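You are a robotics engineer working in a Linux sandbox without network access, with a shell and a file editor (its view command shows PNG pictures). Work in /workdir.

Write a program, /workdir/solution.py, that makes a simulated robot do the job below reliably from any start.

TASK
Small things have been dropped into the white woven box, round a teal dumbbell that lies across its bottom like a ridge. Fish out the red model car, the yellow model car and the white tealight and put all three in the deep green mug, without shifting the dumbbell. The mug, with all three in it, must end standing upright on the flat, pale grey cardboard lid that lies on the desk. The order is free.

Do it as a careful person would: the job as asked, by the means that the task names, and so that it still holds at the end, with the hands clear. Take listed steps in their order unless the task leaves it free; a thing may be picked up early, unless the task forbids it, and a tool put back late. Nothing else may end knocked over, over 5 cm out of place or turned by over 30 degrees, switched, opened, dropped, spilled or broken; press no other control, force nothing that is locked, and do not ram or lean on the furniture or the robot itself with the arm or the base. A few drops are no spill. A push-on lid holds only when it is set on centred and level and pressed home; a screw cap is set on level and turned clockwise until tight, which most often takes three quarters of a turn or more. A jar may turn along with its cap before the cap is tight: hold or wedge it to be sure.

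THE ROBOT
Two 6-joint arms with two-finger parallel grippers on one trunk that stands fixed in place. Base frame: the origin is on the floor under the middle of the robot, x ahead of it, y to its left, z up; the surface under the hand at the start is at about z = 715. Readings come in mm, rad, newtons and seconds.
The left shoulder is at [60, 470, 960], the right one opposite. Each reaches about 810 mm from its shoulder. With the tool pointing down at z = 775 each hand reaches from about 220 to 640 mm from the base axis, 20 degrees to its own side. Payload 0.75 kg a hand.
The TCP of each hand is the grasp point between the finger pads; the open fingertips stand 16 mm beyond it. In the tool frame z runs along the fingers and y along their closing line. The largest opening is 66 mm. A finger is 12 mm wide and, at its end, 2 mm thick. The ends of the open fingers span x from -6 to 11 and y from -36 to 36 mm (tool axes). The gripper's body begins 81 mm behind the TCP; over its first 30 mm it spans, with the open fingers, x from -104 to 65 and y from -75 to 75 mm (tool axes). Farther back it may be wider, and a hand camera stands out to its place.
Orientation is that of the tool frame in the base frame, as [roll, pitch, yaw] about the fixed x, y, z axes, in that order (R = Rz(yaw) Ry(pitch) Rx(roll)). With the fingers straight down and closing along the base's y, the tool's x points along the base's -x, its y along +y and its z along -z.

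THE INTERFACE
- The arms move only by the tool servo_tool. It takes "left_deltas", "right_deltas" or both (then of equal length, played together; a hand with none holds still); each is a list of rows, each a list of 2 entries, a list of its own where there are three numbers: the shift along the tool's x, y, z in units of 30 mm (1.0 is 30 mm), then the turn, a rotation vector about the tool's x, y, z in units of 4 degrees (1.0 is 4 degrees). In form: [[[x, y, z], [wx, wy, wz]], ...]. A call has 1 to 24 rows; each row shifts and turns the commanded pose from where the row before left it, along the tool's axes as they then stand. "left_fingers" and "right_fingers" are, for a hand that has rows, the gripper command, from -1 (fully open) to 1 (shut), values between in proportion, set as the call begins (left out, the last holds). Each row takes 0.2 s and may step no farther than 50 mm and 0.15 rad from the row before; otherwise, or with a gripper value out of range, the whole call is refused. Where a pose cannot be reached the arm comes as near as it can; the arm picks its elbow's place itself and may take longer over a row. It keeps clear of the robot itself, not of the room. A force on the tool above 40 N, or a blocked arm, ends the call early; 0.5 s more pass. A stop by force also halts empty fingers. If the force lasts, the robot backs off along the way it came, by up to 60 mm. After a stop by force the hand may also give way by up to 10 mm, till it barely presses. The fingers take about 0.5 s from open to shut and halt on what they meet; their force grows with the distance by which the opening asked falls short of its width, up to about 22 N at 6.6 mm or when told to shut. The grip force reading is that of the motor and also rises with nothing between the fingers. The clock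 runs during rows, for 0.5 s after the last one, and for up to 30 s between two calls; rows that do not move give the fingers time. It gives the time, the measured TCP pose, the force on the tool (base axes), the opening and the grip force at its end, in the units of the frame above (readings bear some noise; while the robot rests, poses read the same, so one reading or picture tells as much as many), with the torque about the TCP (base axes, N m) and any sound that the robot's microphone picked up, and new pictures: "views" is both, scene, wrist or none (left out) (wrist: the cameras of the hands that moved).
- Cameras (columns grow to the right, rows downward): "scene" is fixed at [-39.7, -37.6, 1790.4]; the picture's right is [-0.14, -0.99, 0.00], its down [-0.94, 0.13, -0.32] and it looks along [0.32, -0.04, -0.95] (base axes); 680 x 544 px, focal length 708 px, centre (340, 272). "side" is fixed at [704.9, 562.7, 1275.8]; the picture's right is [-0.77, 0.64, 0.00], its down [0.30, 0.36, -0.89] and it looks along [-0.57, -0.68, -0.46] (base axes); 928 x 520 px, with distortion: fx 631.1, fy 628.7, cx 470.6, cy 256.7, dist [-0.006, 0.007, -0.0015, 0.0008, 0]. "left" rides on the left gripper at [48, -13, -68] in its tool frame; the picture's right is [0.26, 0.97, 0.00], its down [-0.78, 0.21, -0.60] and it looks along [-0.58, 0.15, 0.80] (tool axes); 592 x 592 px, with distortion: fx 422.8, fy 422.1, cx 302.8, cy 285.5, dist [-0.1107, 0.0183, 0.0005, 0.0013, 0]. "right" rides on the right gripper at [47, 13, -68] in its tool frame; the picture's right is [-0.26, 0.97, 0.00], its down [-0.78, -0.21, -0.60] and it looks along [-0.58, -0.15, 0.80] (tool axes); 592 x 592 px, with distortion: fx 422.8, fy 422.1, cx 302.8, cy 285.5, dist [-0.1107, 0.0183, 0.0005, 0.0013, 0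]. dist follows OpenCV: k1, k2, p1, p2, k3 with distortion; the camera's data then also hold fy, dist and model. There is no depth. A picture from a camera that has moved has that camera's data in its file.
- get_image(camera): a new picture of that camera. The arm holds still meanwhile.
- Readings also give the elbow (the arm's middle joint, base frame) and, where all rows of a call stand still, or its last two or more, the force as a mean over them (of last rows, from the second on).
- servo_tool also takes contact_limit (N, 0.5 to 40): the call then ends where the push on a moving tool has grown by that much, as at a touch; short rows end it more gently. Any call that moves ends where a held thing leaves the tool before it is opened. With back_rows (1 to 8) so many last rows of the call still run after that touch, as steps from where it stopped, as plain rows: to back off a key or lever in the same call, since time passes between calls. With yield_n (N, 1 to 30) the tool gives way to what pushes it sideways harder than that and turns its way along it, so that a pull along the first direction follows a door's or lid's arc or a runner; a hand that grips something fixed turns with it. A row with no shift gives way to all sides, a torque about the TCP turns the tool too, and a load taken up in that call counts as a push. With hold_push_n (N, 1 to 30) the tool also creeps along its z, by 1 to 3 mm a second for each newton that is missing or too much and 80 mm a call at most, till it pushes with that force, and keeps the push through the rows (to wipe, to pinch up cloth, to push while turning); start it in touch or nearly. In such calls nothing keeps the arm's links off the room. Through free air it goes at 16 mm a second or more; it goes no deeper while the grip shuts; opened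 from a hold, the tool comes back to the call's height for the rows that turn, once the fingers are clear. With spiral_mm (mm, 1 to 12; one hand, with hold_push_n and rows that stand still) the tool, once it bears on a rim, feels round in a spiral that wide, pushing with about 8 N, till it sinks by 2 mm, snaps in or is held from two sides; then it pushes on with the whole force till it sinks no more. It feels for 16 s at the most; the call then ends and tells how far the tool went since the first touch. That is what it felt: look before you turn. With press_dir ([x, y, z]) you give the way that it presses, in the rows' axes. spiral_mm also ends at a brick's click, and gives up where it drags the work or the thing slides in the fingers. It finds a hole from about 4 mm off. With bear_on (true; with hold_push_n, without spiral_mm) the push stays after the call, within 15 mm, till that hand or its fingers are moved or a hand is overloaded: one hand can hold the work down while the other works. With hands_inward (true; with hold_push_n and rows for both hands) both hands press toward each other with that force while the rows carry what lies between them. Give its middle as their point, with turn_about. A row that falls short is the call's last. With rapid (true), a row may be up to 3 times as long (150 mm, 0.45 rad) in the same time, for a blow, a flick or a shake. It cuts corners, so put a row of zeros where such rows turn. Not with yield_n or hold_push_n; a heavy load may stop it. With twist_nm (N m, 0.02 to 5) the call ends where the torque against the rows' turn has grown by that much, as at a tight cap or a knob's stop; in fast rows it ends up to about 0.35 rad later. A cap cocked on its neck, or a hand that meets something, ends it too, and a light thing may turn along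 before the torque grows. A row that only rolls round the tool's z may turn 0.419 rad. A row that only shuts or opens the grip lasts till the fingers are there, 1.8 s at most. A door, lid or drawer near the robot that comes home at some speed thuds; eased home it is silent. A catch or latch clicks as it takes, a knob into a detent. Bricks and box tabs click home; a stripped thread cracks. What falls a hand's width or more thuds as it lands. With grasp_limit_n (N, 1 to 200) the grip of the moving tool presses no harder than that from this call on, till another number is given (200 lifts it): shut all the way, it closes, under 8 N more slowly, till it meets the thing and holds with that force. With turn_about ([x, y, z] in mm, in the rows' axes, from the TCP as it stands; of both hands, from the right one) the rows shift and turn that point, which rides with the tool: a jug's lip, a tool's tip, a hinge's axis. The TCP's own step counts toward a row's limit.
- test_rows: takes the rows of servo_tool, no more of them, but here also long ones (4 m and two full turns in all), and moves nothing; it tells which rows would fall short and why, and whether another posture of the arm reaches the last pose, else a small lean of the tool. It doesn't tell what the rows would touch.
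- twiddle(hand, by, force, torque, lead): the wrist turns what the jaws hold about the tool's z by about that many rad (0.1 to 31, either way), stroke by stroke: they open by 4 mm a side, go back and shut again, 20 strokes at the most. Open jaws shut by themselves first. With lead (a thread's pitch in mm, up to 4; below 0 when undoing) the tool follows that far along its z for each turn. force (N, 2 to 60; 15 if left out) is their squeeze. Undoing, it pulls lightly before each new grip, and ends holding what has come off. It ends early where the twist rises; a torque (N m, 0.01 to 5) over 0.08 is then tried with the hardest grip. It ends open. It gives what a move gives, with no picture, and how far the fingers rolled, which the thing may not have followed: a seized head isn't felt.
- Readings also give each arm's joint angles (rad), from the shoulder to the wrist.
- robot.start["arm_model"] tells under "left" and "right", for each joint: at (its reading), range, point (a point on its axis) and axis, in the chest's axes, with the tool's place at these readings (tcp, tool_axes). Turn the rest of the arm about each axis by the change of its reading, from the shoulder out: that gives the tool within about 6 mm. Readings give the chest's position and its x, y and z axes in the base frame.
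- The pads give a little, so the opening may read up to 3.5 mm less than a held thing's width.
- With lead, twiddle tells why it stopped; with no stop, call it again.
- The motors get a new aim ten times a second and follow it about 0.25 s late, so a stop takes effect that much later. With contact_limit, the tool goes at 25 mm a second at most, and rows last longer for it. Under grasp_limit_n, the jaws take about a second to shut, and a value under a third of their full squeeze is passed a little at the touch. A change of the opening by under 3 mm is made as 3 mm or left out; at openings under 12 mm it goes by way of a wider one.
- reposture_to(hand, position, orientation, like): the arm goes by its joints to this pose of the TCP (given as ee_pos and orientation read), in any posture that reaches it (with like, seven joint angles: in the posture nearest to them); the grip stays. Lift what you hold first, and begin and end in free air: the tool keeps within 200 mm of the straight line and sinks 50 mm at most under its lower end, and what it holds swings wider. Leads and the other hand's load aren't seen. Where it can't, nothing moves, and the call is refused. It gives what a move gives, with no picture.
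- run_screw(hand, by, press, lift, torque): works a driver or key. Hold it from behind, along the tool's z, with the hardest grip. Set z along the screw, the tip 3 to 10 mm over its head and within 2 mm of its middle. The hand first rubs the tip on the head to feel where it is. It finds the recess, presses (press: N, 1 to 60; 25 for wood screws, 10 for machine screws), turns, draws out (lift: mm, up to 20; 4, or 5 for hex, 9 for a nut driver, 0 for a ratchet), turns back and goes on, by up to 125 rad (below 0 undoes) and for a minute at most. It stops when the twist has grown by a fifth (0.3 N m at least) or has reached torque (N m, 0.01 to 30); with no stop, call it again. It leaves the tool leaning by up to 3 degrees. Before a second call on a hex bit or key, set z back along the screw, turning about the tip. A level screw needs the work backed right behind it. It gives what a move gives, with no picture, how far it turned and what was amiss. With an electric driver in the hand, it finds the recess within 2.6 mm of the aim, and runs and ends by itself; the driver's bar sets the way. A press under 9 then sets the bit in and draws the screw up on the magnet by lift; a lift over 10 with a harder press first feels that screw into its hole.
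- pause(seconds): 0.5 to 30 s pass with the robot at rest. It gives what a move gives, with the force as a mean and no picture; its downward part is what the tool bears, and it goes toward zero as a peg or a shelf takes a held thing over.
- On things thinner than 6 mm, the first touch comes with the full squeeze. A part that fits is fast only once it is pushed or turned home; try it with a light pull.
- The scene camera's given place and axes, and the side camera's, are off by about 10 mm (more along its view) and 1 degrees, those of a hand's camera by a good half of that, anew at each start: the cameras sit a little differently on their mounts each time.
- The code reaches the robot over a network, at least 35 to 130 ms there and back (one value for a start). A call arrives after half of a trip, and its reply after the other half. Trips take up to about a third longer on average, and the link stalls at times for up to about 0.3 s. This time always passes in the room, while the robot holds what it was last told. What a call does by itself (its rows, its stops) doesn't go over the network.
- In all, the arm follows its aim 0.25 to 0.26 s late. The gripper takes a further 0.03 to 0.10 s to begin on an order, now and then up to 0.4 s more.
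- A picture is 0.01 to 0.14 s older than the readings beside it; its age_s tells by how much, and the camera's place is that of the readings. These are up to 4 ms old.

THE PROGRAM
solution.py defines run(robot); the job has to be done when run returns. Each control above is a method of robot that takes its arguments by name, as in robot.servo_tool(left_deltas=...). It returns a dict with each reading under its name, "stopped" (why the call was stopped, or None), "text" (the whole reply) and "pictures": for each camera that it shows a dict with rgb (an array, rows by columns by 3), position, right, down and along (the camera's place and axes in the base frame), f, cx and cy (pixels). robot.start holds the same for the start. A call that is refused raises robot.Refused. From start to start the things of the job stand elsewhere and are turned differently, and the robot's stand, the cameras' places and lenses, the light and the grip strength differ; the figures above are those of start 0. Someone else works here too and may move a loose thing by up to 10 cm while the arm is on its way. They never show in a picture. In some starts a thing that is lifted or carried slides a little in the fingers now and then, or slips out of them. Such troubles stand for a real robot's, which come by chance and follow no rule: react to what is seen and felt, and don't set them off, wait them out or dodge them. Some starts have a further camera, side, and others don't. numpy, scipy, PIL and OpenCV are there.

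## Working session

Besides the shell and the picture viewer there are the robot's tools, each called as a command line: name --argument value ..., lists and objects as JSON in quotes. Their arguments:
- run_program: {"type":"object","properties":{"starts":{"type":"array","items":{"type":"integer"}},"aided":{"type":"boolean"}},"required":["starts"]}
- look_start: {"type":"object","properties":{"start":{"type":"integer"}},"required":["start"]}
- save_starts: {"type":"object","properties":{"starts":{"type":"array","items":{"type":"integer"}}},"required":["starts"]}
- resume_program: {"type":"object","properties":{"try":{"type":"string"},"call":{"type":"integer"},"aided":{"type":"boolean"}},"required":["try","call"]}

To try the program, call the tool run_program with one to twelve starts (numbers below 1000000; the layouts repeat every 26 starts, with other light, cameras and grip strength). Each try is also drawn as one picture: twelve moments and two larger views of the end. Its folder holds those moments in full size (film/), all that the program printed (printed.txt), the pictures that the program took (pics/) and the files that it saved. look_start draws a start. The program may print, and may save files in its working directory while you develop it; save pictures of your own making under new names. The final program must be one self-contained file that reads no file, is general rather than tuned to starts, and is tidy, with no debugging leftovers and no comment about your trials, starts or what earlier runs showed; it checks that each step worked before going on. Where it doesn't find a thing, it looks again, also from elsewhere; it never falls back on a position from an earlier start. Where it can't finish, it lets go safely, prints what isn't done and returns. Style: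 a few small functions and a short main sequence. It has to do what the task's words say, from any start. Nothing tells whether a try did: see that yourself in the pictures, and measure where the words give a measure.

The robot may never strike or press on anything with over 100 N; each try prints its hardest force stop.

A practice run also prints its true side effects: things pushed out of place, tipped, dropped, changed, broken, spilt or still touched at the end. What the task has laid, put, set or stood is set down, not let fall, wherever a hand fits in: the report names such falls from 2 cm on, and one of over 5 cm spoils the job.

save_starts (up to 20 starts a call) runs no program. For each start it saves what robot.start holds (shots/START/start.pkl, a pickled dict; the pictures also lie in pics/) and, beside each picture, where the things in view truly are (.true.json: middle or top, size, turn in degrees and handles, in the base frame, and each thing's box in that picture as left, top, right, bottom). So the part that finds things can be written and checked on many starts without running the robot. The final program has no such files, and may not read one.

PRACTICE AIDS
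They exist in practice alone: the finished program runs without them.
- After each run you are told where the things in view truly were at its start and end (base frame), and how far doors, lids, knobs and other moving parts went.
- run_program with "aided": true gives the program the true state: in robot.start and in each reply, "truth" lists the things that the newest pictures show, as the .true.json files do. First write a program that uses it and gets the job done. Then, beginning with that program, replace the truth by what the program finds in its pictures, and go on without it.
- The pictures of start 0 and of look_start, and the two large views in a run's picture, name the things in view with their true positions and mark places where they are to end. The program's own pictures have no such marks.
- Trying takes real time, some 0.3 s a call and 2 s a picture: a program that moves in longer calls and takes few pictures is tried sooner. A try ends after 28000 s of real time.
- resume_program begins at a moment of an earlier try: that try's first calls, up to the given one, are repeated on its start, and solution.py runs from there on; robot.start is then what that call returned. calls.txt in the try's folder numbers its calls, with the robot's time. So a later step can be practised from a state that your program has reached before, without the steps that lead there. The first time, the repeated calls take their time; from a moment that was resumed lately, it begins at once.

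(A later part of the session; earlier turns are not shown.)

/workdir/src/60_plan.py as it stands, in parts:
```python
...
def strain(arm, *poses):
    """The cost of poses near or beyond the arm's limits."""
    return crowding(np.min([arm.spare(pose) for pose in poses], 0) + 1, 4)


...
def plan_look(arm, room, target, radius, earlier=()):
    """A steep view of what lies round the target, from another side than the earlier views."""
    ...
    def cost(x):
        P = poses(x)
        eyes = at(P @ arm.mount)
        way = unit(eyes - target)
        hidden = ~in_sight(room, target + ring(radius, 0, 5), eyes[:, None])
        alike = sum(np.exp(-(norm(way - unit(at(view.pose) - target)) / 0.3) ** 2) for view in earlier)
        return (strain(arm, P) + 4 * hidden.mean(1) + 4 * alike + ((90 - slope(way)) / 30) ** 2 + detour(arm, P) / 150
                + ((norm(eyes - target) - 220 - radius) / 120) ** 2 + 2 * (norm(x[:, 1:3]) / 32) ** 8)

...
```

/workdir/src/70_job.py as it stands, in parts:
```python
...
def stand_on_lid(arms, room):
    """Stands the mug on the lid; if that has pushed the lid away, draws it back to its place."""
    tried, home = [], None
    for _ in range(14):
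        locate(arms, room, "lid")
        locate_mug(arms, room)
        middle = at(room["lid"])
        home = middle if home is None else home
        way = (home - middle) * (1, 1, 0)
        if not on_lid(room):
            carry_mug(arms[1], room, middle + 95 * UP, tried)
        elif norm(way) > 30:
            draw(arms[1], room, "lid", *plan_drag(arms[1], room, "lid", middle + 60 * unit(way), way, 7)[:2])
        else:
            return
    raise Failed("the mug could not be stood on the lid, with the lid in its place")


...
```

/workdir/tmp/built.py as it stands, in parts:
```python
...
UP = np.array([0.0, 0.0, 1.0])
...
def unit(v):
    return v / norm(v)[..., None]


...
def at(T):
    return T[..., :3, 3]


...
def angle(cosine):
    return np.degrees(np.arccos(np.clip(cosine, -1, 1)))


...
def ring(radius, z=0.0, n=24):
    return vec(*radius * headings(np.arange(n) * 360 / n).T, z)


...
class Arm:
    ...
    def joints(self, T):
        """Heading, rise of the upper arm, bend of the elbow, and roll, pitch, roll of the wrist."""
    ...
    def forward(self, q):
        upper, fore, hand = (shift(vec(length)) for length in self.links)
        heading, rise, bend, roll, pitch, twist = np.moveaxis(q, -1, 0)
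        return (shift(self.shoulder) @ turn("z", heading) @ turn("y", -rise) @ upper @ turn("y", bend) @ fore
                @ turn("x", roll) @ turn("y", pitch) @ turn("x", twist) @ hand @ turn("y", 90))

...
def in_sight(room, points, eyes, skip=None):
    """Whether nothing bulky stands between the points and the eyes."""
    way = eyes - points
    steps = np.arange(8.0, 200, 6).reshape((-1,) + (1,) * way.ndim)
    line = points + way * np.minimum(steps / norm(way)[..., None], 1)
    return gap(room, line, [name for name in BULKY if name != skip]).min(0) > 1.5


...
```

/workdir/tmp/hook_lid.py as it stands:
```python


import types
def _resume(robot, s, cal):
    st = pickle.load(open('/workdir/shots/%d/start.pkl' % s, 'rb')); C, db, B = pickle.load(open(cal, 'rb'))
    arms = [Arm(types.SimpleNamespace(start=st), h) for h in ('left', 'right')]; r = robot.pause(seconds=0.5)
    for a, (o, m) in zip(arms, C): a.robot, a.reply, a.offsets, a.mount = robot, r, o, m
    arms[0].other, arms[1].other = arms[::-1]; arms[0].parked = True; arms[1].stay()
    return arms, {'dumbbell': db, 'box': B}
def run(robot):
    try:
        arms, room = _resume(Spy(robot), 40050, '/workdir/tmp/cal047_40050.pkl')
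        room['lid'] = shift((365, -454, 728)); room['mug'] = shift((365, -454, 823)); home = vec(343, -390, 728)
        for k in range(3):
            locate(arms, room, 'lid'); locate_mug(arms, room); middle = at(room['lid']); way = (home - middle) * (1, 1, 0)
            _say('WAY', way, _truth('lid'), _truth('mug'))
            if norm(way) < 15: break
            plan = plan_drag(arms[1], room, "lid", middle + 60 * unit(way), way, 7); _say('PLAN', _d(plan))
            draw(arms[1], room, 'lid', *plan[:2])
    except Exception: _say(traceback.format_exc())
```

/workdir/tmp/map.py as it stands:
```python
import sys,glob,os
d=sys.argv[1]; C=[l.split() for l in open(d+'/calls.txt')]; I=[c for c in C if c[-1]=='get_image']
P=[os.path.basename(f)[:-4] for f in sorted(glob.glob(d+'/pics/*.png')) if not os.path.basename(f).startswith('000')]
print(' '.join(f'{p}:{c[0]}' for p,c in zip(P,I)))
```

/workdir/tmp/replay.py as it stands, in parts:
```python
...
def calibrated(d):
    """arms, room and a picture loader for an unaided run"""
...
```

View /workdir/tmp/o.png

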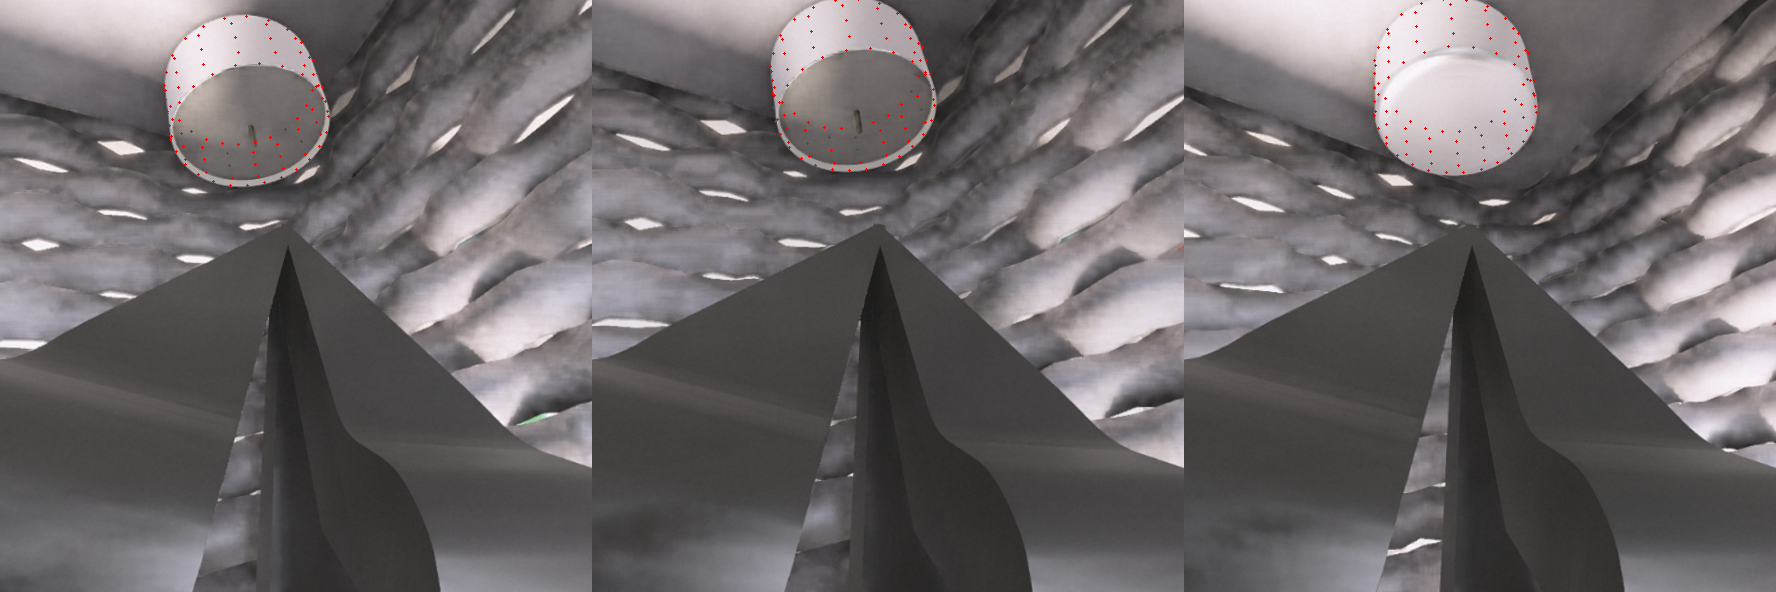

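```bash
cd /workdir && cat > tmp/lk.py <<'EOF'
from replay import *
arms,room,view=calibrated('/workdir/runs/047_start40046'); a=arms[0]; view(104)
for off in ((90,-119),(-90,-119),(90,119),(-90,119),(0,-120),(70,-55),(0,30)):
    t=at(room['box'])+(*off,17); out=[]
    for rep in range(3):
        V=[]
        for k in range(4):
            P=plan_look(a,room,t,35,V); v=types.SimpleNamespace(pose=P@a.mount); V.append(v)
            T=a.forward(a.joints(P)-a.offsets); a.reply={'left_ee_pos':at(T),'left_orientation':Rotation.from_matrix(T[:3,:3]).as_euler('xyz')}
        W=unit(np.array([at(v.pose) for v in V])-t)
        out.append((int(sum(in_sight(room,t+9*UP,at(v.pose)) for v in V)),int(np.mean([in_sight(room,t+ring(17,0,8),at(v.pose)).mean() for v in V])*100),int(angle((W@W.T).min()))))
    print(off,out)
EOF
cd tmp; python lk.py; cd ..; python - <<'EOF'
p='src/60_plan.py'; s=open(p).read()
s=s.replace('''        hidden = ~in_sight(room, target + ring(radius, 0, 5), eyes[:, None])
''','''        hidden = ~in_sight(room, target + np.concatenate([ring(radius, 0, 5), ring(8, 0, 5)]), eyes[:, None])
''').replace("strain(arm, P) + 4 * hidden.mean(1)","strain(arm, P) + 8 * hidden.mean(1)")
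open(p,'w').write(s)
EOF
cd tmp; python lk.py
```

```text
(90, -119) [(2, 59, 50), (3, 75, 46), (2, 59, 51)]
(-90, -119) [(3, 71, 36), (3, 71, 45), (2, 46, 53)]
(90, 119) [(3, 71, 49), (2, 50, 53), (3, 62, 38)]
(-90, 119) [(3, 62, 47), (3, 62, 51), (2, 53, 53)]
(0, -120) [(4, 90, 44), (4, 100, 48), (4, 100, 49)]
(70, -55) [(4, 78, 47), (4, 93, 46), (4, 84, 47)]
(0, 30) [(4, 90, 53), (4, 90, 52), (4, 90, 53)]
(90, -119) [(4, 90, 46), (4, 96, 43), (4, 90, 47)]
(-90, -119) [(4, 87, 38), (4, 81, 38), (4, 90, 44)]
(90, 119) [(4, 100, 41), (4, 100, 37), (4, 100, 37)]
(-90, 119) [(4, 71, 50), (4, 81, 46), (4, 71, 50)]
(0, -120) [(4, 100, 50), (4, 100, 48), (4, 100, 48)]
(70, -55) [(4, 93, 39), (4, 84, 39), (4, 90, 43)]
(0, 30) [(4, 90, 49), (4, 81, 51), (4, 90, 50)]
```

```bash
cd /workdir && sed -i 's/        elif norm(way) > 30:/        elif 30 < norm(way) < 160:/' src/70_job.py && ./build.sh && awk 'length>120{print FILENAME": "FNR}' solution.py; rm -rf tmp/src_ctx10b; cp -r src tmp/src_ctx10b; cp solution.py tmp/solution_ctx10b.py
```

```text
1437 solution.py
```

run_program --starts '[40052,40053,40054,40055,40056,40057,40058,40059,40060,40061,40062,40063]'

```text
start 40052: the program ran to its end; ended at 464 s after 275 calls; force stops 0; side effects: none; picture: runs/055_start40052/film.png
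truly, at the start (base frame, mm): model car middle [330.0, 230.0, 738.0], turned -90.0 degrees; mug middle [358.0, -107.0, 762.0], turned 12.0 degrees; model car middle [290.0, 70.0, 738.0], turned -90.0 degrees; tealight middle [370.0, 70.0, 731.0], turned -90.0 degrees; box lid middle [315.0, -416.0, 721.0], turned 118.0 degrees; dumbbell middle [330.0, 150.0, 756.0], turned 0.0 degrees; start key middle [507.0, -95.0, 751.0], slid to -0.0 (shut 0.0, open 2.0); woven box middle [330.0, 150.0, 782.0], turned -90.0 degrees; stretch timer middle [520.0, -50.0, 733.0], turned -90.0 degrees; timer dial middle [525.0, -15.0, 759.0], turned to 0.0 degrees (shut 0.0, open 270.0); hourglass middle [635.0, -155.0, 777.0], turned -90.0 degrees; model car rear wheels middle [290.0, 89.0, 729.0], turned to -0.0 degrees (shut 0.0, open 360.0); model car front wheels middle [290.0, 51.0, 729.0], turned to -0.0 degrees (shut 0.0, open 360.0); model car front wheels middle [330.0, 211.0, 729.0], turned to -0.0 degrees (shut 0.0, open 360.0); model car rear wheels middle [330.0, 249.0, 729.0], turned to -0.0 degrees (shut 0.0, open 360.0); face cloth middle [611.0, -371.0, 718.0], its own corners [[456.0, -213.0, 718.0], [453.0, -515.0, 718.0], [757.0, -523.0, 718.0], [759.0, -221.0, 718.0]], 100% lying open
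truly, at the end (base frame, mm): model car middle [320.0, -413.0, 788.0], turned -68.0 degrees; mug middle [336.0, -411.0, 775.0], turned 9.0 degrees; model car middle [319.0, -414.0, 764.0], turned 60.0 degrees; tealight middle [312.0, -406.0, 743.0], turned 113.0 degrees; box lid middle [315.0, -416.0, 721.0], turned 118.0 degrees; dumbbell middle [330.0, 150.0, 756.0], turned 0.0 degrees; model car front wheels middle [325.0, -431.0, 778.0], turned to -12.2 degrees (shut 0.0, open 360.0); model car rear wheels middle [311.0, -396.0, 780.0], turned to -72.8 degrees (shut 0.0, open 360.0); model car rear wheels middle [308.0, -430.0, 755.0], turned to 0.8 degrees (shut 0.0, open 360.0); left pedal middle [620.0, -638.0, 896.0], turned to -0.0 degrees (shut 0.0, open 360.0); dumbbell middle [580.0, 450.0, 741.0], turned -6.0 degrees; woven box middle [330.0, 150.0, 782.0], turned -90.0 degrees; dumbbell middle [590.0, 350.0, 741.0], turned 5.0 degrees; face cloth middle [611.0, -371.0, 718.0], its own corners [[456.0, -213.0, 718.0], [453.0, -515.0, 718.0], [757.0, -523.0, 718.0], [759.0, -221.0, 718.0]], 100% lying open; massage ball middle [560.0, 220.0, 752.0], turned -90.0 degrees
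truly, parts that move: start key slides from 0 (shut) to 2 (open) mm: -0 at the start, -0 to -0 on the way, -0 at the end; timer dial turns from 0 (shut) to 270 (open) degrees: 0 at the start, 0 to 0 on the way, 0 at the end; model car rear wheels turns from 0 (shut) to 360 (open) degrees: -0 at the start, -0 to -0 on the way, -0 at the end; model car front wheels turns from 0 (shut) to 360 (open) degrees: -0 at the start, -0 to -0 on the way, -0 at the end; model car front wheels turns from 0 (shut) to 360 (open) degrees: -0 at the start, -0 to -0 on the way, -0 at the end; model car rear wheels turns from 0 (shut) to 360 (open) degrees: -0 at the start, -0 to -0 on the way, -0 at the end; model car rear wheels turns from 0 (shut) to 360 (open) degrees: -0 at the start, -232.5 to 6.1 on the way, -72.9 at the end; model car front wheels turns from 0 (shut) to 360 (open) degrees: -0 at the start, -224.5 to -0 on the way, -12.2 at the end

start 40053: the program ran to its end; ended at 475 s after 278 calls; force stops 0; side effects: none; picture: runs/055_start40053/film.png
truly, at the start (base frame, mm): model car middle [380.0, 230.0, 738.0], turned -90.0 degrees; mug middle [308.0, -104.0, 762.0], turned -94.0 degrees; model car middle [340.0, 70.0, 738.0], turned -90.0 degrees; tealight middle [420.0, 70.0, 731.0], turned -90.0 degrees; box lid middle [362.0, -370.0, 721.0], turned -102.0 degrees; dumbbell middle [380.0, 150.0, 756.0], turned 0.0 degrees; woven box middle [380.0, 150.0, 782.0], turned -90.0 degrees; model car rear wheels middle [340.0, 89.0, 729.0], turned to -0.0 degrees (shut 0.0, open 360.0); model car front wheels middle [340.0, 51.0, 729.0], turned to -0.0 degrees (shut 0.0, open 360.0); model car front wheels middle [380.0, 211.0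, 729.0], turned to -0.0 degrees (shut 0.0, open 360.0); model car rear wheels middle [380.0, 249.0, 729.0], turned to -0.0 degrees (shut 0.0, open 360.0); start key middle [557.0, -95.0, 751.0], slid to -0.0 (shut 0.0, open 2.0); timer dial middle [574.0, -16.0, 759.0], turned to 0.0 degrees (shut 0.0, open 270.0); stretch timer middle [570.0, -50.0, 733.0], turned -90.0 degrees; massage ball middle [610.0, 140.0, 752.0], turned -90.0 degrees; massage ball middle [610.0, 220.0, 752.0], turned -90.0 degrees
truly, at the end (base frame, mm): model car middle [357.0, -377.0, 794.0], turned -2.0 degrees; mug middle [363.0, -386.0, 775.0], turned -94.0 degrees; model car middle [364.0, -367.0, 767.0], turned -150.0 degrees; tealight middle [380.0, -358.0, 756.0], turned -36.0 degrees; box lid middle [363.0, -370.0, 721.0], turned -102.0 degrees; dumbbell middle [380.0, 150.0, 756.0], turned 0.0 degrees; model car front wheels middle [376.0, -373.0, 802.0], turned to 120.9 degrees (shut 0.0, open 360.0); model car rear wheels middle [349.0, -372.0, 775.0], turned to -55.9 degrees (shut 0.0, open 360.0); model car rear wheels middle [379.0, -358.0, 779.0], turned to 14.2 degrees (shut 0.0, open 360.0); model car front wheels middle [362.0, -368.0, 746.0], turned to 403.6 degrees (shut 0.0, open 360.0); woven box middle [380.0, 150.0, 782.0], turned -90.0 degrees; left pedal middle [670.0, -638.0, 896.0], turned to -0.0 degrees (shut 0.0, open 360.0); dumbbell middle [630.0, 450.0, 741.0], turned -6.0 degrees; dumbbell middle [640.0, 350.0, 741.0], turned 5.0 degrees
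truly, parts that move: model car rear wheels turns from 0 (shut) to 360 (open) degrees: -0 at the start, -0 to -0 on the way, 0 at the end; model car front wheels turns from 0 (shut) to 360 (open) degrees: -0 at the start, -0 to -0 on the way, 0 at the end; model car front wheels turns from 0 (shut) to 360 (open) degrees: -0 at the start, -0 to -0 on the way, 0 at the end; model car rear wheels turns from 0 (shut) to 360 (open) degrees: -0 at the start, -0 to -0 on the way, 0 at the end; start key slides from 0 (shut) to 2 (open) mm: -0 at the start, -0 to -0 on the way, -0 at the end; timer dial turns from 0 (shut) to 270 (open) degrees: 0 at the start, 0 to 0 on the way, 0 at the end; model car rear wheels turns from 0 (shut) to 360 (open) degrees: -0 at the start, -53.8 to -0 on the way, -53.8 at the end; model car front wheels turns from 0 (shut) to 360 (open) degrees: -0 at the start, -0 to 120.9 on the way, 120.9 at the end

start 40054: the program ran to its end; ended at 453 s after 270 calls; force stops 0; side effects: none; picture: runs/055_start40054/film.png
truly, at the start (base frame, mm): model car middle [380.0, 280.0, 738.0], turned -90.0 degrees; mug middle [318.0, -16.0, 762.0], turned -175.0 degrees; model car middle [340.0, 120.0, 738.0], turned -90.0 degrees; tealight middle [420.0, 120.0, 731.0], turned -90.0 degrees; box lid middle [331.0, -236.0, 721.0], turned -5.0 degrees; dumbbell middle [380.0, 200.0, 756.0], turned 0.0 degrees; model car front wheels middle [340.0, 101.0, 729.0], turned to -0.0 degrees (shut 0.0, open 360.0); start key middle [557.0, -45.0, 751.0], slid to -0.0 (shut 0.0, open 2.0); woven box middle [380.0, 200.0, 782.0], turned -90.0 degrees; model car rear wheels middle [340.0, 139.0, 729.0], turned to -0.0 degrees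 (shut 0.0, open 360.0); timer dial middle [575.0, 34.0, 759.0], turned to 0.0 degrees (shut 0.0, open 270.0); stretch timer middle [570.0, 0.0, 733.0], turned -90.0 degrees; model car front wheels middle [380.0, 261.0, 729.0], turned to -0.0 degrees (shut 0.0, open 360.0); model car rear wheels middle [380.0, 299.0, 729.0], turned to -0.0 degrees (shut 0.0, open 360.0); hourglass middle [685.0, -105.0, 777.0], turned -90.0 degrees
truly, at the end (base frame, mm): model car middle [326.0, -242.0, 798.0], turned 17.0 degrees; mug middle [311.0, -247.0, 775.0], turned -165.0 degrees; model car middle [326.0, -243.0, 773.0], turned -180.0 degrees; tealight middle [322.0, -230.0, 743.0], turned -89.0 degrees; box lid middle [331.0, -236.0, 721.0], turned -5.0 degrees; dumbbell middle [380.0, 200.0, 756.0], turned 0.0 degrees; model car rear wheels middle [311.0, -247.0, 784.0], turned to -73.7 degrees (shut 0.0, open 360.0); model car front wheels middle [346.0, -236.0, 795.0], turned to 1.0 degrees (shut 0.0, open 360.0); model car rear wheels middle [347.0, -242.0, 772.0], turned to 11.3 degrees (shut 0.0, open 360.0); model car front wheels middle [312.0, -243.0, 757.0], turned to 1.0 degrees (shut 0.0, open 360.0); woven box middle [380.0, 200.0, 782.0], turned -90.0 degrees; left pedal middle [670.0, -588.0, 896.0], turned to -0.0 degrees (shut 0.0, open 360.0); dumbbell middle [630.0, 500.0, 741.0], turned -6.0 degrees; dumbbell middle [640.0, 400.0, 741.0], turned 5.0 degrees; massage ball middle [610.0, 270.0, 752.0], turned -90.0 degrees
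truly, parts that move: model car front wheels turns from 0 (shut) to 360 (open) degrees: -0 at the start, -0 to -0 on the way, -0 at the end; start key slides from 0 (shut) to 2 (open) mm: -0 at the start, -0 to -0 on the way, -0 at the end; model car rear wheels turns from 0 (shut) to 360 (open) degrees: -0 at the start, -0 to -0 on the way, -0 at the end; timer dial turns from 0 (shut) to 270 (open) degrees: 0 at the start, 0 to 0 on the way, 0 at the end; model car front wheels turns from 0 (shut) to 360 (open) degrees: -0 at the start, -0 to 0.1 on the way, 0.1 at the end; model car rear wheels turns from 0 (shut) to 360 (open) degrees: -0 at the start, -0 to 0.1 on the way, 0.1 at the end; model car front wheels turns from 0 (shut) to 360 (open) degrees: -0 at the start, -0 to -0 on the way, -0 at the end; left pedal turns from 0 (shut) to 360 (open) degrees: -0 at the start, -0 to -0 on the way, -0 at the end

start 40055: the program ran to its end; ended at 401 s after 237 calls; force stops 0; side effects: none; picture: runs/055_start40055/film.png
truly, at the start (base frame, mm): model car middle [380.0, 330.0, 738.0], turned -90.0 degrees; mug middle [317.0, -1.0, 762.0], turned 27.0 degrees; model car middle [340.0, 170.0, 738.0], turned -90.0 degrees; tealight middle [420.0, 170.0, 731.0], turned -90.0 degrees; box lid middle [333.0, -296.0, 721.0], turned -143.0 degrees; dumbbell middle [380.0, 250.0, 756.0], turned 0.0 degrees; woven box middle [380.0, 250.0, 782.0], turned -90.0 degrees; start key middle [557.0, 5.0, 751.0], slid to -0.0 (shut 0.0, open 2.0); model car rear wheels middle [340.0, 189.0, 729.0], turned to -0.0 degrees (shut 0.0, open 360.0); model car front wheels middle [340.0, 151.0, 729.0], turned to -0.0 degrees (shut 0.0, open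 360.0); stretch timer middle [570.0, 50.0, 733.0], turned -90.0 degrees; timer dial middle [575.0, 84.0, 759.0], turned to 0.0 degrees (shut 0.0, open 270.0); model car front wheels middle [380.0, 311.0, 729.0], turned to -0.0 degrees (shut 0.0, open 360.0); model car rear wheels middle [380.0, 349.0, 729.0], turned to -0.0 degrees (shut 0.0, open 360.0); hourglass middle [685.0, -55.0, 777.0], turned -90.0 degrees
truly, at the end (base frame, mm): model car middle [319.0, -282.0, 766.0], turned 73.0 degrees; mug middle [349.0, -286.0, 775.0], turned 27.0 degrees; model car middle [348.0, -292.0, 766.0], turned -131.0 degrees; tealight middle [331.0, -313.0, 754.0], turned 174.0 degrees; box lid middle [333.0, -296.0, 721.0], turned -143.0 degrees; dumbbell middle [380.0, 250.0, 756.0], turned 0.0 degrees; model car rear wheels middle [343.0, -300.0, 785.0], turned to -47.8 degrees (shut 0.0, open 360.0); model car front wheels middle [327.0, -286.0, 785.0], turned to 4.6 degrees (shut 0.0, open 360.0); model car front wheels middle [343.0, -300.0, 747.0], turned to 722.9 degrees (shut 0.0, open 360.0); model car rear wheels middle [327.0, -286.0, 747.0], turned to -175.6 degrees (shut 0.0, open 360.0); woven box middle [380.0, 250.0, 782.0], turned -90.0 degrees; left pedal middle [670.0, -538.0, 896.0], turned to -0.0 degrees (shut 0.0, open 360.0); massage ball middle [610.0, 320.0, 752.0], turned -90.0 degrees
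truly, parts that move: start key slides from 0 (shut) to 2 (open) mm: -0 at the start, -0 to -0 on the way, -0 at the end; model car rear wheels turns from 0 (shut) to 360 (open) degrees: -0 at the start, -0.1 to -0 on the way, -0.1 at the end; model car front wheels turns from 0 (shut) to 360 (open) degrees: -0 at the start, -0.1 to -0 on the way, -0.1 at the end; timer dial turns from 0 (shut) to 270 (open) degrees: 0 at the start, 0 to 0 on the way, 0 at the end; model car front wheels turns from 0 (shut) to 360 (open) degrees: -0 at the start, -0 to -0 on the way, -0 at the end; model car rear wheels turns from 0 (shut) to 360 (open) degrees: -0 at the start, -0 to -0 on the way, -0 at the end; left pedal turns from 0 (shut) to 360 (open) degrees: -0 at the start, -0 to -0 on the way, -0 at the end; model car front wheels turns from 0 (shut) to 360 (open) degrees: -0.1 at the start, -4 to 720.7 on the way, -3.2 at the end

start 40056: the program ran to its end; ended at 362 s after 221 calls; force stops 0; side effects: none; picture: runs/055_start40056/film.png
truly, at the start (base frame, mm): model car middle [430.0, 280.0, 738.0], turned -90.0 degrees; mug middle [369.0, -40.0, 762.0], turned 22.0 degrees; model car middle [390.0, 120.0, 738.0], turned -90.0 degrees; tealight middle [470.0, 120.0, 731.0], turned -90.0 degrees; box lid middle [411.0, -359.0, 721.0], turned 32.0 degrees; dumbbell middle [430.0, 200.0, 756.0], turned 0.0 degrees; woven box middle [430.0, 200.0, 782.0], turned -90.0 degrees; model car rear wheels middle [390.0, 139.0, 729.0], turned to -0.0 degrees (shut 0.0, open 360.0); model car front wheels middle [390.0, 101.0, 729.0], turned to -0.0 degrees (shut 0.0, open 360.0); model car front wheels middle [430.0, 261.0, 729.0], turned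 to -0.0 degrees (shut 0.0, open 360.0); model car rear wheels middle [430.0, 299.0, 729.0], turned to -0.0 degrees (shut 0.0, open 360.0); start key middle [607.0, -45.0, 751.0], slid to -0.0 (shut 0.0, open 2.0); stretch timer middle [620.0, 0.0, 733.0], turned -90.0 degrees; timer dial middle [625.0, 34.0, 759.0], turned to 0.0 degrees (shut 0.0, open 270.0); massage ball middle [660.0, 190.0, 752.0], turned -90.0 degrees
truly, at the end (base frame, mm): model car middle [413.0, -357.0, 797.0], turned -62.0 degrees; mug middle [428.0, -355.0, 775.0], turned 18.0 degrees; model car middle [410.0, -359.0, 770.0], turned 122.0 degrees; tealight middle [401.0, -370.0, 743.0], turned -101.0 degrees; box lid middle [411.0, -359.0, 721.0], turned 32.0 degrees; dumbbell middle [431.0, 199.0, 756.0], turned 0.0 degrees; model car front wheels middle [421.0, -376.0, 797.0], turned to 21.4 degrees (shut 0.0, open 360.0); model car rear wheels middle [418.0, -378.0, 772.0], turned to 8.3 degrees (shut 0.0, open 360.0); model car rear wheels middle [405.0, -346.0, 782.0], turned to -55.9 degrees (shut 0.0, open 360.0); woven box middle [431.0, 199.0, 782.0], turned -90.0 degrees; left pedal middle [720.0, -588.0, 896.0], turned to -0.0 degrees (shut 0.0, open 360.0)
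truly, parts that move: model car rear wheels turns from 0 (shut) to 360 (open) degrees: -0 at the start, -0 to -0 on the way, 0 at the end; model car front wheels turns from 0 (shut) to 360 (open) degrees: -0 at the start, -0 to -0 on the way, 0 at the end; model car front wheels turns from 0 (shut) to 360 (open) degrees: -0 at the start, -0 to -0 on the way, 0 at the end; model car rear wheels turns from 0 (shut) to 360 (open) degrees: -0 at the start, -0 to -0 on the way, 0 at the end; start key slides from 0 (shut) to 2 (open) mm: -0 at the start, -0 to -0 on the way, -0 at the end; timer dial turns from 0 (shut) to 270 (open) degrees: 0 at the start, 0 to 0 on the way, 0 at the end; model car front wheels turns from 0 (shut) to 360 (open) degrees: -0 at the start, -7.3 to 65.4 on the way, 21.4 at the end; left pedal turns from 0 (shut) to 360 (open) degrees: -0 at the start, -0 to -0 on the way, -0 at the end

start 40057: the program ran to its end; ended at 400 s after 235 calls; force stops 0; side effects: none; picture: runs/055_start40057/film.png
truly, at the start (base frame, mm): model car middle [330.0, 180.0, 738.0], turned -90.0 degrees; mug middle [331.0, -155.0, 762.0], turned 0.0 degrees; model car middle [290.0, 20.0, 738.0], turned -90.0 degrees; tealight middle [370.0, 20.0, 731.0], turned -90.0 degrees; box lid middle [317.0, -377.0, 721.0], turned 141.0 degrees; dumbbell middle [330.0, 100.0, 756.0], turned 0.0 degrees; start key middle [507.0, -145.0, 751.0], slid to -0.0 (shut 0.0, open 2.0); woven box middle [330.0, 100.0, 782.0], turned -90.0 degrees; hourglass middle [635.0, -205.0, 777.0], turned -90.0 degrees; stretch timer middle [520.0, -100.0, 733.0], turned -90.0 degrees; timer dial middle [525.0, -65.0, 759.0], turned to 0.0 degrees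 (shut 0.0, open 270.0); model car rear wheels middle [290.0, 39.0, 729.0], turned to -0.0 degrees (shut 0.0, open 360.0); model car front wheels middle [290.0, 1.0, 729.0], turned to -0.0 degrees (shut 0.0, open 360.0); model car front wheels middle [330.0, 161.0, 729.0], turned to -0.0 degrees (shut 0.0, open 360.0); face cloth middle [611.0, -421.0, 718.0], its own corners [[456.0, -263.0, 718.0], [453.0, -565.0, 718.0], [757.0, -573.0, 718.0], [759.0, -271.0, 718.0]], 100% lying open; model car rear wheels middle [330.0, 199.0, 729.0], turned to -0.0 degrees (shut 0.0, open 360.0)
truly, at the end (base frame, mm): model car middle [330.0, -364.0, 791.0], turned -64.0 degrees; mug middle [335.0, -374.0, 775.0], turned 1.0 degrees; model car middle [313.0, -380.0, 784.0], turned 53.0 degrees; tealight middle [307.0, -367.0, 743.0], turned 140.0 degrees; box lid middle [317.0, -377.0, 721.0], turned 141.0 degrees; dumbbell middle [330.0, 100.0, 756.0], turned 0.0 degrees; model car rear wheels middle [302.0, -394.0, 796.0], turned to 35.6 degrees (shut 0.0, open 360.0); model car front wheels middle [330.0, -382.0, 801.0], turned to -188.2 degrees (shut 0.0, open 360.0); model car rear wheels middle [319.0, -359.0, 773.0], turned to -310.1 degrees (shut 0.0, open 360.0); model car front wheels middle [314.0, -378.0, 763.0], turned to 0.6 degrees (shut 0.0, open 360.0); left pedal middle [620.0, -688.0, 896.0], turned to -0.0 degrees (shut 0.0, open 360.0); face cloth middle [611.0, -421.0, 718.0], its own corners [[456.0, -263.0, 718.0], [453.0, -565.0, 718.0], [757.0, -573.0, 718.0], [759.0, -271.0, 718.0]], 100% lying open; woven box middle [330.0, 100.0, 782.0], turned -90.0 degrees
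truly, parts that move: start key slides from 0 (shut) to 2 (open) mm: -0 at the start, -0 to -0 on the way, -0 at the end; timer dial turns from 0 (shut) to 270 (open) degrees: 0 at the start, 0 to 0 on the way, 0 at the end; model car rear wheels turns from 0 (shut) to 360 (open) degrees: -0 at the start, -0.2 to 9.7 on the way, 9.7 at the end; model car front wheels turns from 0 (shut) to 360 (open) degrees: -0 at the start, -0.2 to -0 on the way, -0.2 at the end; model car front wheels turns from 0 (shut) to 360 (open) degrees: -0 at the start, -0.2 to -0 on the way, -0.2 at the end; model car rear wheels turns from 0 (shut) to 360 (open) degrees: -0 at the start, -0.2 to -0 on the way, -0.2 at the end; model car rear wheels turns from 0 (shut) to 360 (open) degrees: -0 at the start, -0.2 to 8 on the way, 8 at the end; model car front wheels turns from 0 (shut) to 360 (open) degrees: -0 at the start, -0 to -0 on the way, -0 at the end

start 40058: the program ran to its end; ended at 374 s after 252 calls; force stops 0; side effects: none; picture: runs/055_start40058/film.png
truly, at the start (base frame, mm): model car middle [380.0, 230.0, 738.0], turned -90.0 degrees; mug middle [300.0, -103.0, 762.0], turned -146.0 degrees; model car middle [340.0, 70.0, 738.0], turned -90.0 degrees; tealight middle [420.0, 70.0, 731.0], turned -90.0 degrees; box lid middle [349.0, -415.0, 721.0], turned 122.0 degrees; dumbbell middle [380.0, 150.0, 756.0], turned 0.0 degrees; woven box middle [380.0, 150.0, 782.0], turned -90.0 degrees; model car rear wheels middle [340.0, 89.0, 729.0], turned to -0.0 degrees (shut 0.0, open 360.0); model car front wheels middle [340.0, 51.0, 729.0], turned to -0.0 degrees (shut 0.0, open 360.0); model car front wheels middle [380.0, 211.0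, 729.0], turned to -0.0 degrees (shut 0.0, open 360.0); model car rear wheels middle [380.0, 249.0, 729.0], turned to -0.0 degrees (shut 0.0, open 360.0); timer dial middle [575.0, -15.0, 759.0], turned to 0.0 degrees (shut 0.0, open 270.0); massage ball middle [610.0, 140.0, 752.0], turned -90.0 degrees; stretch timer middle [570.0, -50.0, 733.0], turned -90.0 degrees; start key middle [557.0, -95.0, 751.0], slid to -0.0 (shut 0.0, open 2.0); massage ball middle [610.0, 220.0, 752.0], turned -90.0 degrees
truly, at the end (base frame, mm): model car middle [363.0, -412.0, 783.0], turned -41.0 degrees; mug middle [332.0, -421.0, 775.0], turned -146.0 degrees; model car middle [334.0, -412.0, 783.0], turned 53.0 degrees; tealight middle [347.0, -408.0, 743.0], turned -92.0 degrees; box lid middle [349.0, -415.0, 721.0], turned 122.0 degrees; dumbbell middle [380.0, 150.0, 756.0], turned 0.0 degrees; model car rear wheels middle [336.0, -403.0, 802.0], turned to -22.9 degrees (shut 0.0, open 360.0); model car front wheels middle [354.0, -411.0, 802.0], turned to -180.3 degrees (shut 0.0, open 360.0); model car front wheels middle [336.0, -403.0, 764.0], turned to 50.8 degrees (shut 0.0, open 360.0); model car rear wheels middle [354.0, -411.0, 764.0], turned to -289.0 degrees (shut 0.0, open 360.0); woven box middle [380.0, 150.0, 782.0], turned -90.0 degrees; left pedal middle [670.0, -638.0, 896.0], turned to -0.0 degrees (shut 0.0, open 360.0); dumbbell middle [630.0, 450.0, 741.0], turned -6.0 degrees
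truly, parts that move: model car rear wheels turns from 0 (shut) to 360 (open) degrees: -0 at the start, -0 to -0 on the way, -0 at the end; model car front wheels turns from 0 (shut) to 360 (open) degrees: -0 at the start, -0 to -0 on the way, -0 at the end; model car front wheels turns from 0 (shut) to 360 (open) degrees: -0 at the start, -0 to -0 on the way, 0 at the end; model car rear wheels turns from 0 (shut) to 360 (open) degrees: -0 at the start, -0 to -0 on the way, 0 at the end; timer dial turns from 0 (shut) to 270 (open) degrees: 0 at the start, 0 to 0 on the way, 0 at the end; start key slides from 0 (shut) to 2 (open) mm: -0 at the start, -0 to -0 on the way, -0 at the end; model car rear wheels turns from 0 (shut) to 360 (open) degrees: -0 at the start, -10 to 6 on the way, -10 at the end; model car front wheels turns from 0 (shut) to 360 (open) degrees: -0 at the start, -181 to -0 on the way, -181 at the end

start 40059: the program ran to its end; ended at 418 s after 239 calls; force stops 0; side effects: none; picture: runs/055_start40059/film.png
truly, at the start (base frame, mm): model car middle [380.0, 230.0, 738.0], turned -90.0 degrees; mug middle [401.0, -84.0, 762.0], turned -155.0 degrees; model car middle [340.0, 70.0, 738.0], turned -90.0 degrees; tealight middle [420.0, 70.0, 731.0], turned -90.0 degrees; box lid middle [330.0, -285.0, 721.0], turned 2.0 degrees; dumbbell middle [380.0, 150.0, 756.0], turned 0.0 degrees; woven box middle [380.0, 150.0, 782.0], turned -90.0 degrees; model car rear wheels middle [340.0, 89.0, 729.0], turned to -0.0 degrees (shut 0.0, open 360.0); model car front wheels middle [340.0, 51.0, 729.0], turned to -0.0 degrees (shut 0.0, open 360.0); model car front wheels middle [380.0, 211.0, 729.0], turned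 to -0.0 degrees (shut 0.0, open 360.0); model car rear wheels middle [380.0, 249.0, 729.0], turned to -0.0 degrees (shut 0.0, open 360.0); start key middle [557.0, -95.0, 751.0], slid to -0.0 (shut 0.0, open 2.0); timer dial middle [574.0, -16.0, 759.0], turned to 0.0 degrees (shut 0.0, open 270.0); stretch timer middle [570.0, -50.0, 733.0], turned -90.0 degrees; massage ball middle [610.0, 140.0, 752.0], turned -90.0 degrees; massage ball middle [610.0, 220.0, 752.0], turned -90.0 degrees
truly, at the end (base frame, mm): model car middle [331.0, -283.0, 789.0], turned 4.0 degrees; mug middle [316.0, -294.0, 775.0], turned -152.0 degrees; model car middle [331.0, -285.0, 766.0], turned 104.0 degrees; tealight middle [338.0, -288.0, 743.0], turned -35.0 degrees; box lid middle [330.0, -285.0, 721.0], turned 2.0 degrees; dumbbell middle [380.0, 150.0, 756.0], turned 0.0 degrees; model car rear wheels middle [313.0, -286.0, 779.0], turned to -240.2 degrees (shut 0.0, open 360.0); model car front wheels middle [351.0, -283.0, 781.0], turned to 185.9 degrees (shut 0.0, open 360.0); model car rear wheels middle [337.0, -304.0, 759.0], turned to -7.7 degrees (shut 0.0, open 360.0); model car front wheels middle [328.0, -268.0, 754.0], turned to 92.6 degrees (shut 0.0, open 360.0); woven box middle [380.0, 150.0, 782.0], turned -90.0 degrees; left pedal middle [670.0, -638.0, 896.0], turned to -0.0 degrees (shut 0.0, open 360.0); dumbbell middle [630.0, 450.0, 741.0], turned -6.0 degrees; dumbbell middle [640.0, 350.0, 741.0], turned 5.0 degrees
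truly, parts that move: model car rear wheels turns from 0 (shut) to 360 (open) degrees: -0 at the start, -0 to -0 on the way, -0 at the end; model car front wheels turns from 0 (shut) to 360 (open) degrees: -0 at the start, -0 to -0 on the way, -0 at the end; model car front wheels turns from 0 (shut) to 360 (open) degrees: -0 at the start, -0 to -0 on the way, -0 at the end; model car rear wheels turns from 0 (shut) to 360 (open) degrees: -0 at the start, -0 to -0 on the way, -0 at the end; start key slides from 0 (shut) to 2 (open) mm: -0 at the start, -0 to -0 on the way, -0 at the end; timer dial turns from 0 (shut) to 270 (open) degrees: 0 at the start, 0 to 0 on the way, 0 at the end; model car rear wheels turns from 0 (shut) to 360 (open) degrees: -0 at the start, -7.7 to -0 on the way, -3.1 at the end; model car front wheels turns from 0 (shut) to 360 (open) degrees: -0 at the start, -0 to -0 on the way, -0 at the end

start 40060: the program ran to its end; ended at 447 s after 269 calls; force stops 0; side effects: none; picture: runs/055_start40060/film.png
truly, at the start (base frame, mm): model car middle [430.0, 230.0, 738.0], turned -90.0 degrees; mug middle [468.0, -75.0, 762.0], turned -13.0 degrees; model car middle [390.0, 70.0, 738.0], turned -90.0 degrees; tealight middle [470.0, 70.0, 731.0], turned -90.0 degrees; box lid middle [423.0, -358.0, 721.0], turned 91.0 degrees; dumbbell middle [430.0, 150.0, 756.0], turned 0.0 degrees; woven box middle [430.0, 150.0, 782.0], turned -90.0 degrees; model car rear wheels middle [390.0, 89.0, 729.0], turned to -0.0 degrees (shut 0.0, open 360.0); model car front wheels middle [390.0, 51.0, 729.0], turned to -0.0 degrees (shut 0.0, open 360.0); model car front wheels middle [430.0, 211.0, 729.0], turned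 to -0.0 degrees (shut 0.0, open 360.0); model car rear wheels middle [430.0, 249.0, 729.0], turned to -0.0 degrees (shut 0.0, open 360.0); start key middle [607.0, -95.0, 751.0], slid to -0.0 (shut 0.0, open 2.0); timer dial middle [624.0, -16.0, 759.0], turned to 0.0 degrees (shut 0.0, open 270.0); stretch timer middle [620.0, -50.0, 733.0], turned -90.0 degrees
truly, at the end (base frame, mm): model car middle [423.0, -346.0, 767.0], turned -18.0 degrees; mug middle [436.0, -363.0, 775.0], turned -15.0 degrees; model car middle [417.0, -376.0, 783.0], turned 172.0 degrees; tealight middle [413.0, -361.0, 743.0], turned -86.0 degrees; box lid middle [423.0, -358.0, 721.0], turned 91.0 degrees; dumbbell middle [430.0, 150.0, 756.0], turned 0.0 degrees; model car rear wheels middle [420.0, -367.0, 802.0], turned to -370.7 degrees (shut 0.0, open 360.0); model car rear wheels middle [402.0, -349.0, 769.0], turned to -129.8 degrees (shut 0.0, open 360.0); model car front wheels middle [420.0, -367.0, 764.0], turned to 2.7 degrees (shut 0.0, open 360.0); model car front wheels middle [438.0, -361.0, 768.0], turned to 20.2 degrees (shut 0.0, open 360.0); woven box middle [430.0, 150.0, 782.0], turned -90.0 degrees
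truly, parts that move: model car rear wheels turns from 0 (shut) to 360 (open) degrees: -0 at the start, -0 to -0 on the way, 0 at the end; model car front wheels turns from 0 (shut) to 360 (open) degrees: -0 at the start, -0 to -0 on the way, 0 at the end; model car front wheels turns from 0 (shut) to 360 (open) degrees: -0 at the start, -0 to -0 on the way, 0 at the end; model car rear wheels turns from 0 (shut) to 360 (open) degrees: -0 at the start, -0 to -0 on the way, 0 at the end; start key slides from 0 (shut) to 2 (open) mm: -0 at the start, -0 to -0 on the way, -0 at the end; timer dial turns from 0 (shut) to 270 (open) degrees: 0 at the start, 0 to 0 on the way, 0 at the end; model car rear wheels turns from 0 (shut) to 360 (open) degrees: -0 at the start, -370.8 to 2.7 on the way, -370.8 at the end; model car front wheels turns from 0 (shut) to 360 (open) degrees: -0 at the start, -0 to 55.8 on the way, 15.8 at the end

start 40061: the program ran to its end; ended at 585 s after 335 calls; force stops 0; side effects: none; picture: runs/055_start40061/film.png
truly, at the start (base frame, mm): model car middle [380.0, 230.0, 738.0], turned -90.0 degrees; mug middle [418.0, -111.0, 762.0], turned -160.0 degrees; model car middle [340.0, 70.0, 738.0], turned -90.0 degrees; tealight middle [420.0, 70.0, 731.0], turned -90.0 degrees; box lid middle [335.0, -367.0, 721.0], turned 72.0 degrees; dumbbell middle [380.0, 150.0, 756.0], turned 0.0 degrees; woven box middle [380.0, 150.0, 782.0], turned -90.0 degrees; model car rear wheels middle [340.0, 89.0, 729.0], turned to -0.0 degrees (shut 0.0, open 360.0); model car front wheels middle [340.0, 51.0, 729.0], turned to -0.0 degrees (shut 0.0, open 360.0); model car front wheels middle [380.0, 211.0, 729.0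], turned to -0.0 degrees (shut 0.0, open 360.0); model car rear wheels middle [380.0, 249.0, 729.0], turned to -0.0 degrees (shut 0.0, open 360.0); timer dial middle [575.0, -15.0, 759.0], turned to 0.0 degrees (shut 0.0, open 270.0); massage ball middle [610.0, 140.0, 752.0], turned -90.0 degrees; start key middle [557.0, -95.0, 751.0], slid to -0.0 (shut 0.0, open 2.0); massage ball middle [610.0, 220.0, 752.0], turned -90.0 degrees; stretch timer middle [570.0, -50.0, 733.0], turned -90.0 degrees
truly, at the end (base frame, mm): model car middle [330.0, -368.0, 788.0], turned -32.0 degrees; mug middle [314.0, -374.0, 775.0], turned -159.0 degrees; model car middle [330.0, -368.0, 764.0], turned 150.0 degrees; tealight middle [342.0, -358.0, 743.0], turned 0.0 degrees; box lid middle [335.0, -368.0, 721.0], turned 72.0 degrees; dumbbell middle [380.0, 150.0, 756.0], turned 0.0 degrees; model car front wheels middle [348.0, -377.0, 782.0], turned to -30.1 degrees (shut 0.0, open 360.0); model car rear wheels middle [316.0, -357.0, 776.0], turned to -164.9 degrees (shut 0.0, open 360.0); model car rear wheels middle [348.0, -377.0, 756.0], turned to 8.2 degrees (shut 0.0, open 360.0); model car front wheels middle [315.0, -358.0, 754.0], turned to 165.4 degrees (shut 0.0, open 360.0); woven box middle [380.0, 150.0, 782.0], turned -90.0 degrees; dumbbell middle [630.0, 450.0, 741.0], turned -6.0 degrees; left pedal middle [670.0, -638.0, 896.0], turned to -0.0 degrees (shut 0.0, open 360.0); dumbbell middle [640.0, 350.0, 741.0], turned 5.0 degrees
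truly, parts that move: model car rear wheels turns from 0 (shut) to 360 (open) degrees: -0 at the start, -0 to -0 on the way, -0 at the end; model car front wheels turns from 0 (shut) to 360 (open) degrees: -0 at the start, -0 to -0 on the way, -0 at the end; model car front wheels turns from 0 (shut) to 360 (open) degrees: -0 at the start, -0 to -0 on the way, 0 at the end; model car rear wheels turns from 0 (shut) to 360 (open) degrees: -0 at the start, -0 to -0 on the way, 0 at the end; timer dial turns from 0 (shut) to 270 (open) degrees: 0 at the start, 0 to 0 on the way, 0 at the end; start key slides from 0 (shut) to 2 (open) mm: -0 at the start, -0 to -0 on the way, -0 at the end; model car rear wheels turns from 0 (shut) to 360 (open) degrees: -0 at the start, -5.5 to 1.9 on the way, 1.9 at the end; model car front wheels turns from 0 (shut) to 360 (open) degrees: -0 at the start, -0 to 1.9 on the way, 1.7 at the end

start 40062: the program ran to its end; ended at 372 s after 225 calls; force stops 0; side effects: none; picture: runs/055_start40062/film.png
truly, at the start (base frame, mm): model car middle [380.0, 280.0, 738.0], turned -90.0 degrees; mug middle [335.0, -70.0, 762.0], turned -24.0 degrees; model car middle [340.0, 120.0, 738.0], turned -90.0 degrees; tealight middle [420.0, 120.0, 731.0], turned -90.0 degrees; box lid middle [334.0, -308.0, 721.0], turned -51.0 degrees; dumbbell middle [380.0, 200.0, 756.0], turned 0.0 degrees; start key middle [557.0, -45.0, 751.0], slid to -0.0 (shut 0.0, open 2.0); woven box middle [380.0, 200.0, 782.0], turned -90.0 degrees; model car front wheels middle [340.0, 101.0, 729.0], turned to -0.0 degrees (shut 0.0, open 360.0); model car rear wheels middle [340.0, 139.0, 729.0], turned to -0.0 degrees (shut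 0.0, open 360.0); stretch timer middle [570.0, 0.0, 733.0], turned -90.0 degrees; timer dial middle [575.0, 34.0, 759.0], turned to 0.0 degrees (shut 0.0, open 270.0); hourglass middle [685.0, -105.0, 777.0], turned -90.0 degrees; model car front wheels middle [380.0, 261.0, 729.0], turned to -0.0 degrees (shut 0.0, open 360.0); model car rear wheels middle [380.0, 299.0, 729.0], turned to -0.0 degrees (shut 0.0, open 360.0); face cloth middle [661.0, -321.0, 718.0], its own corners [[506.0, -163.0, 718.0], [503.0, -465.0, 718.0], [807.0, -473.0, 718.0], [809.0, -171.0, 718.0]], 100% lying open
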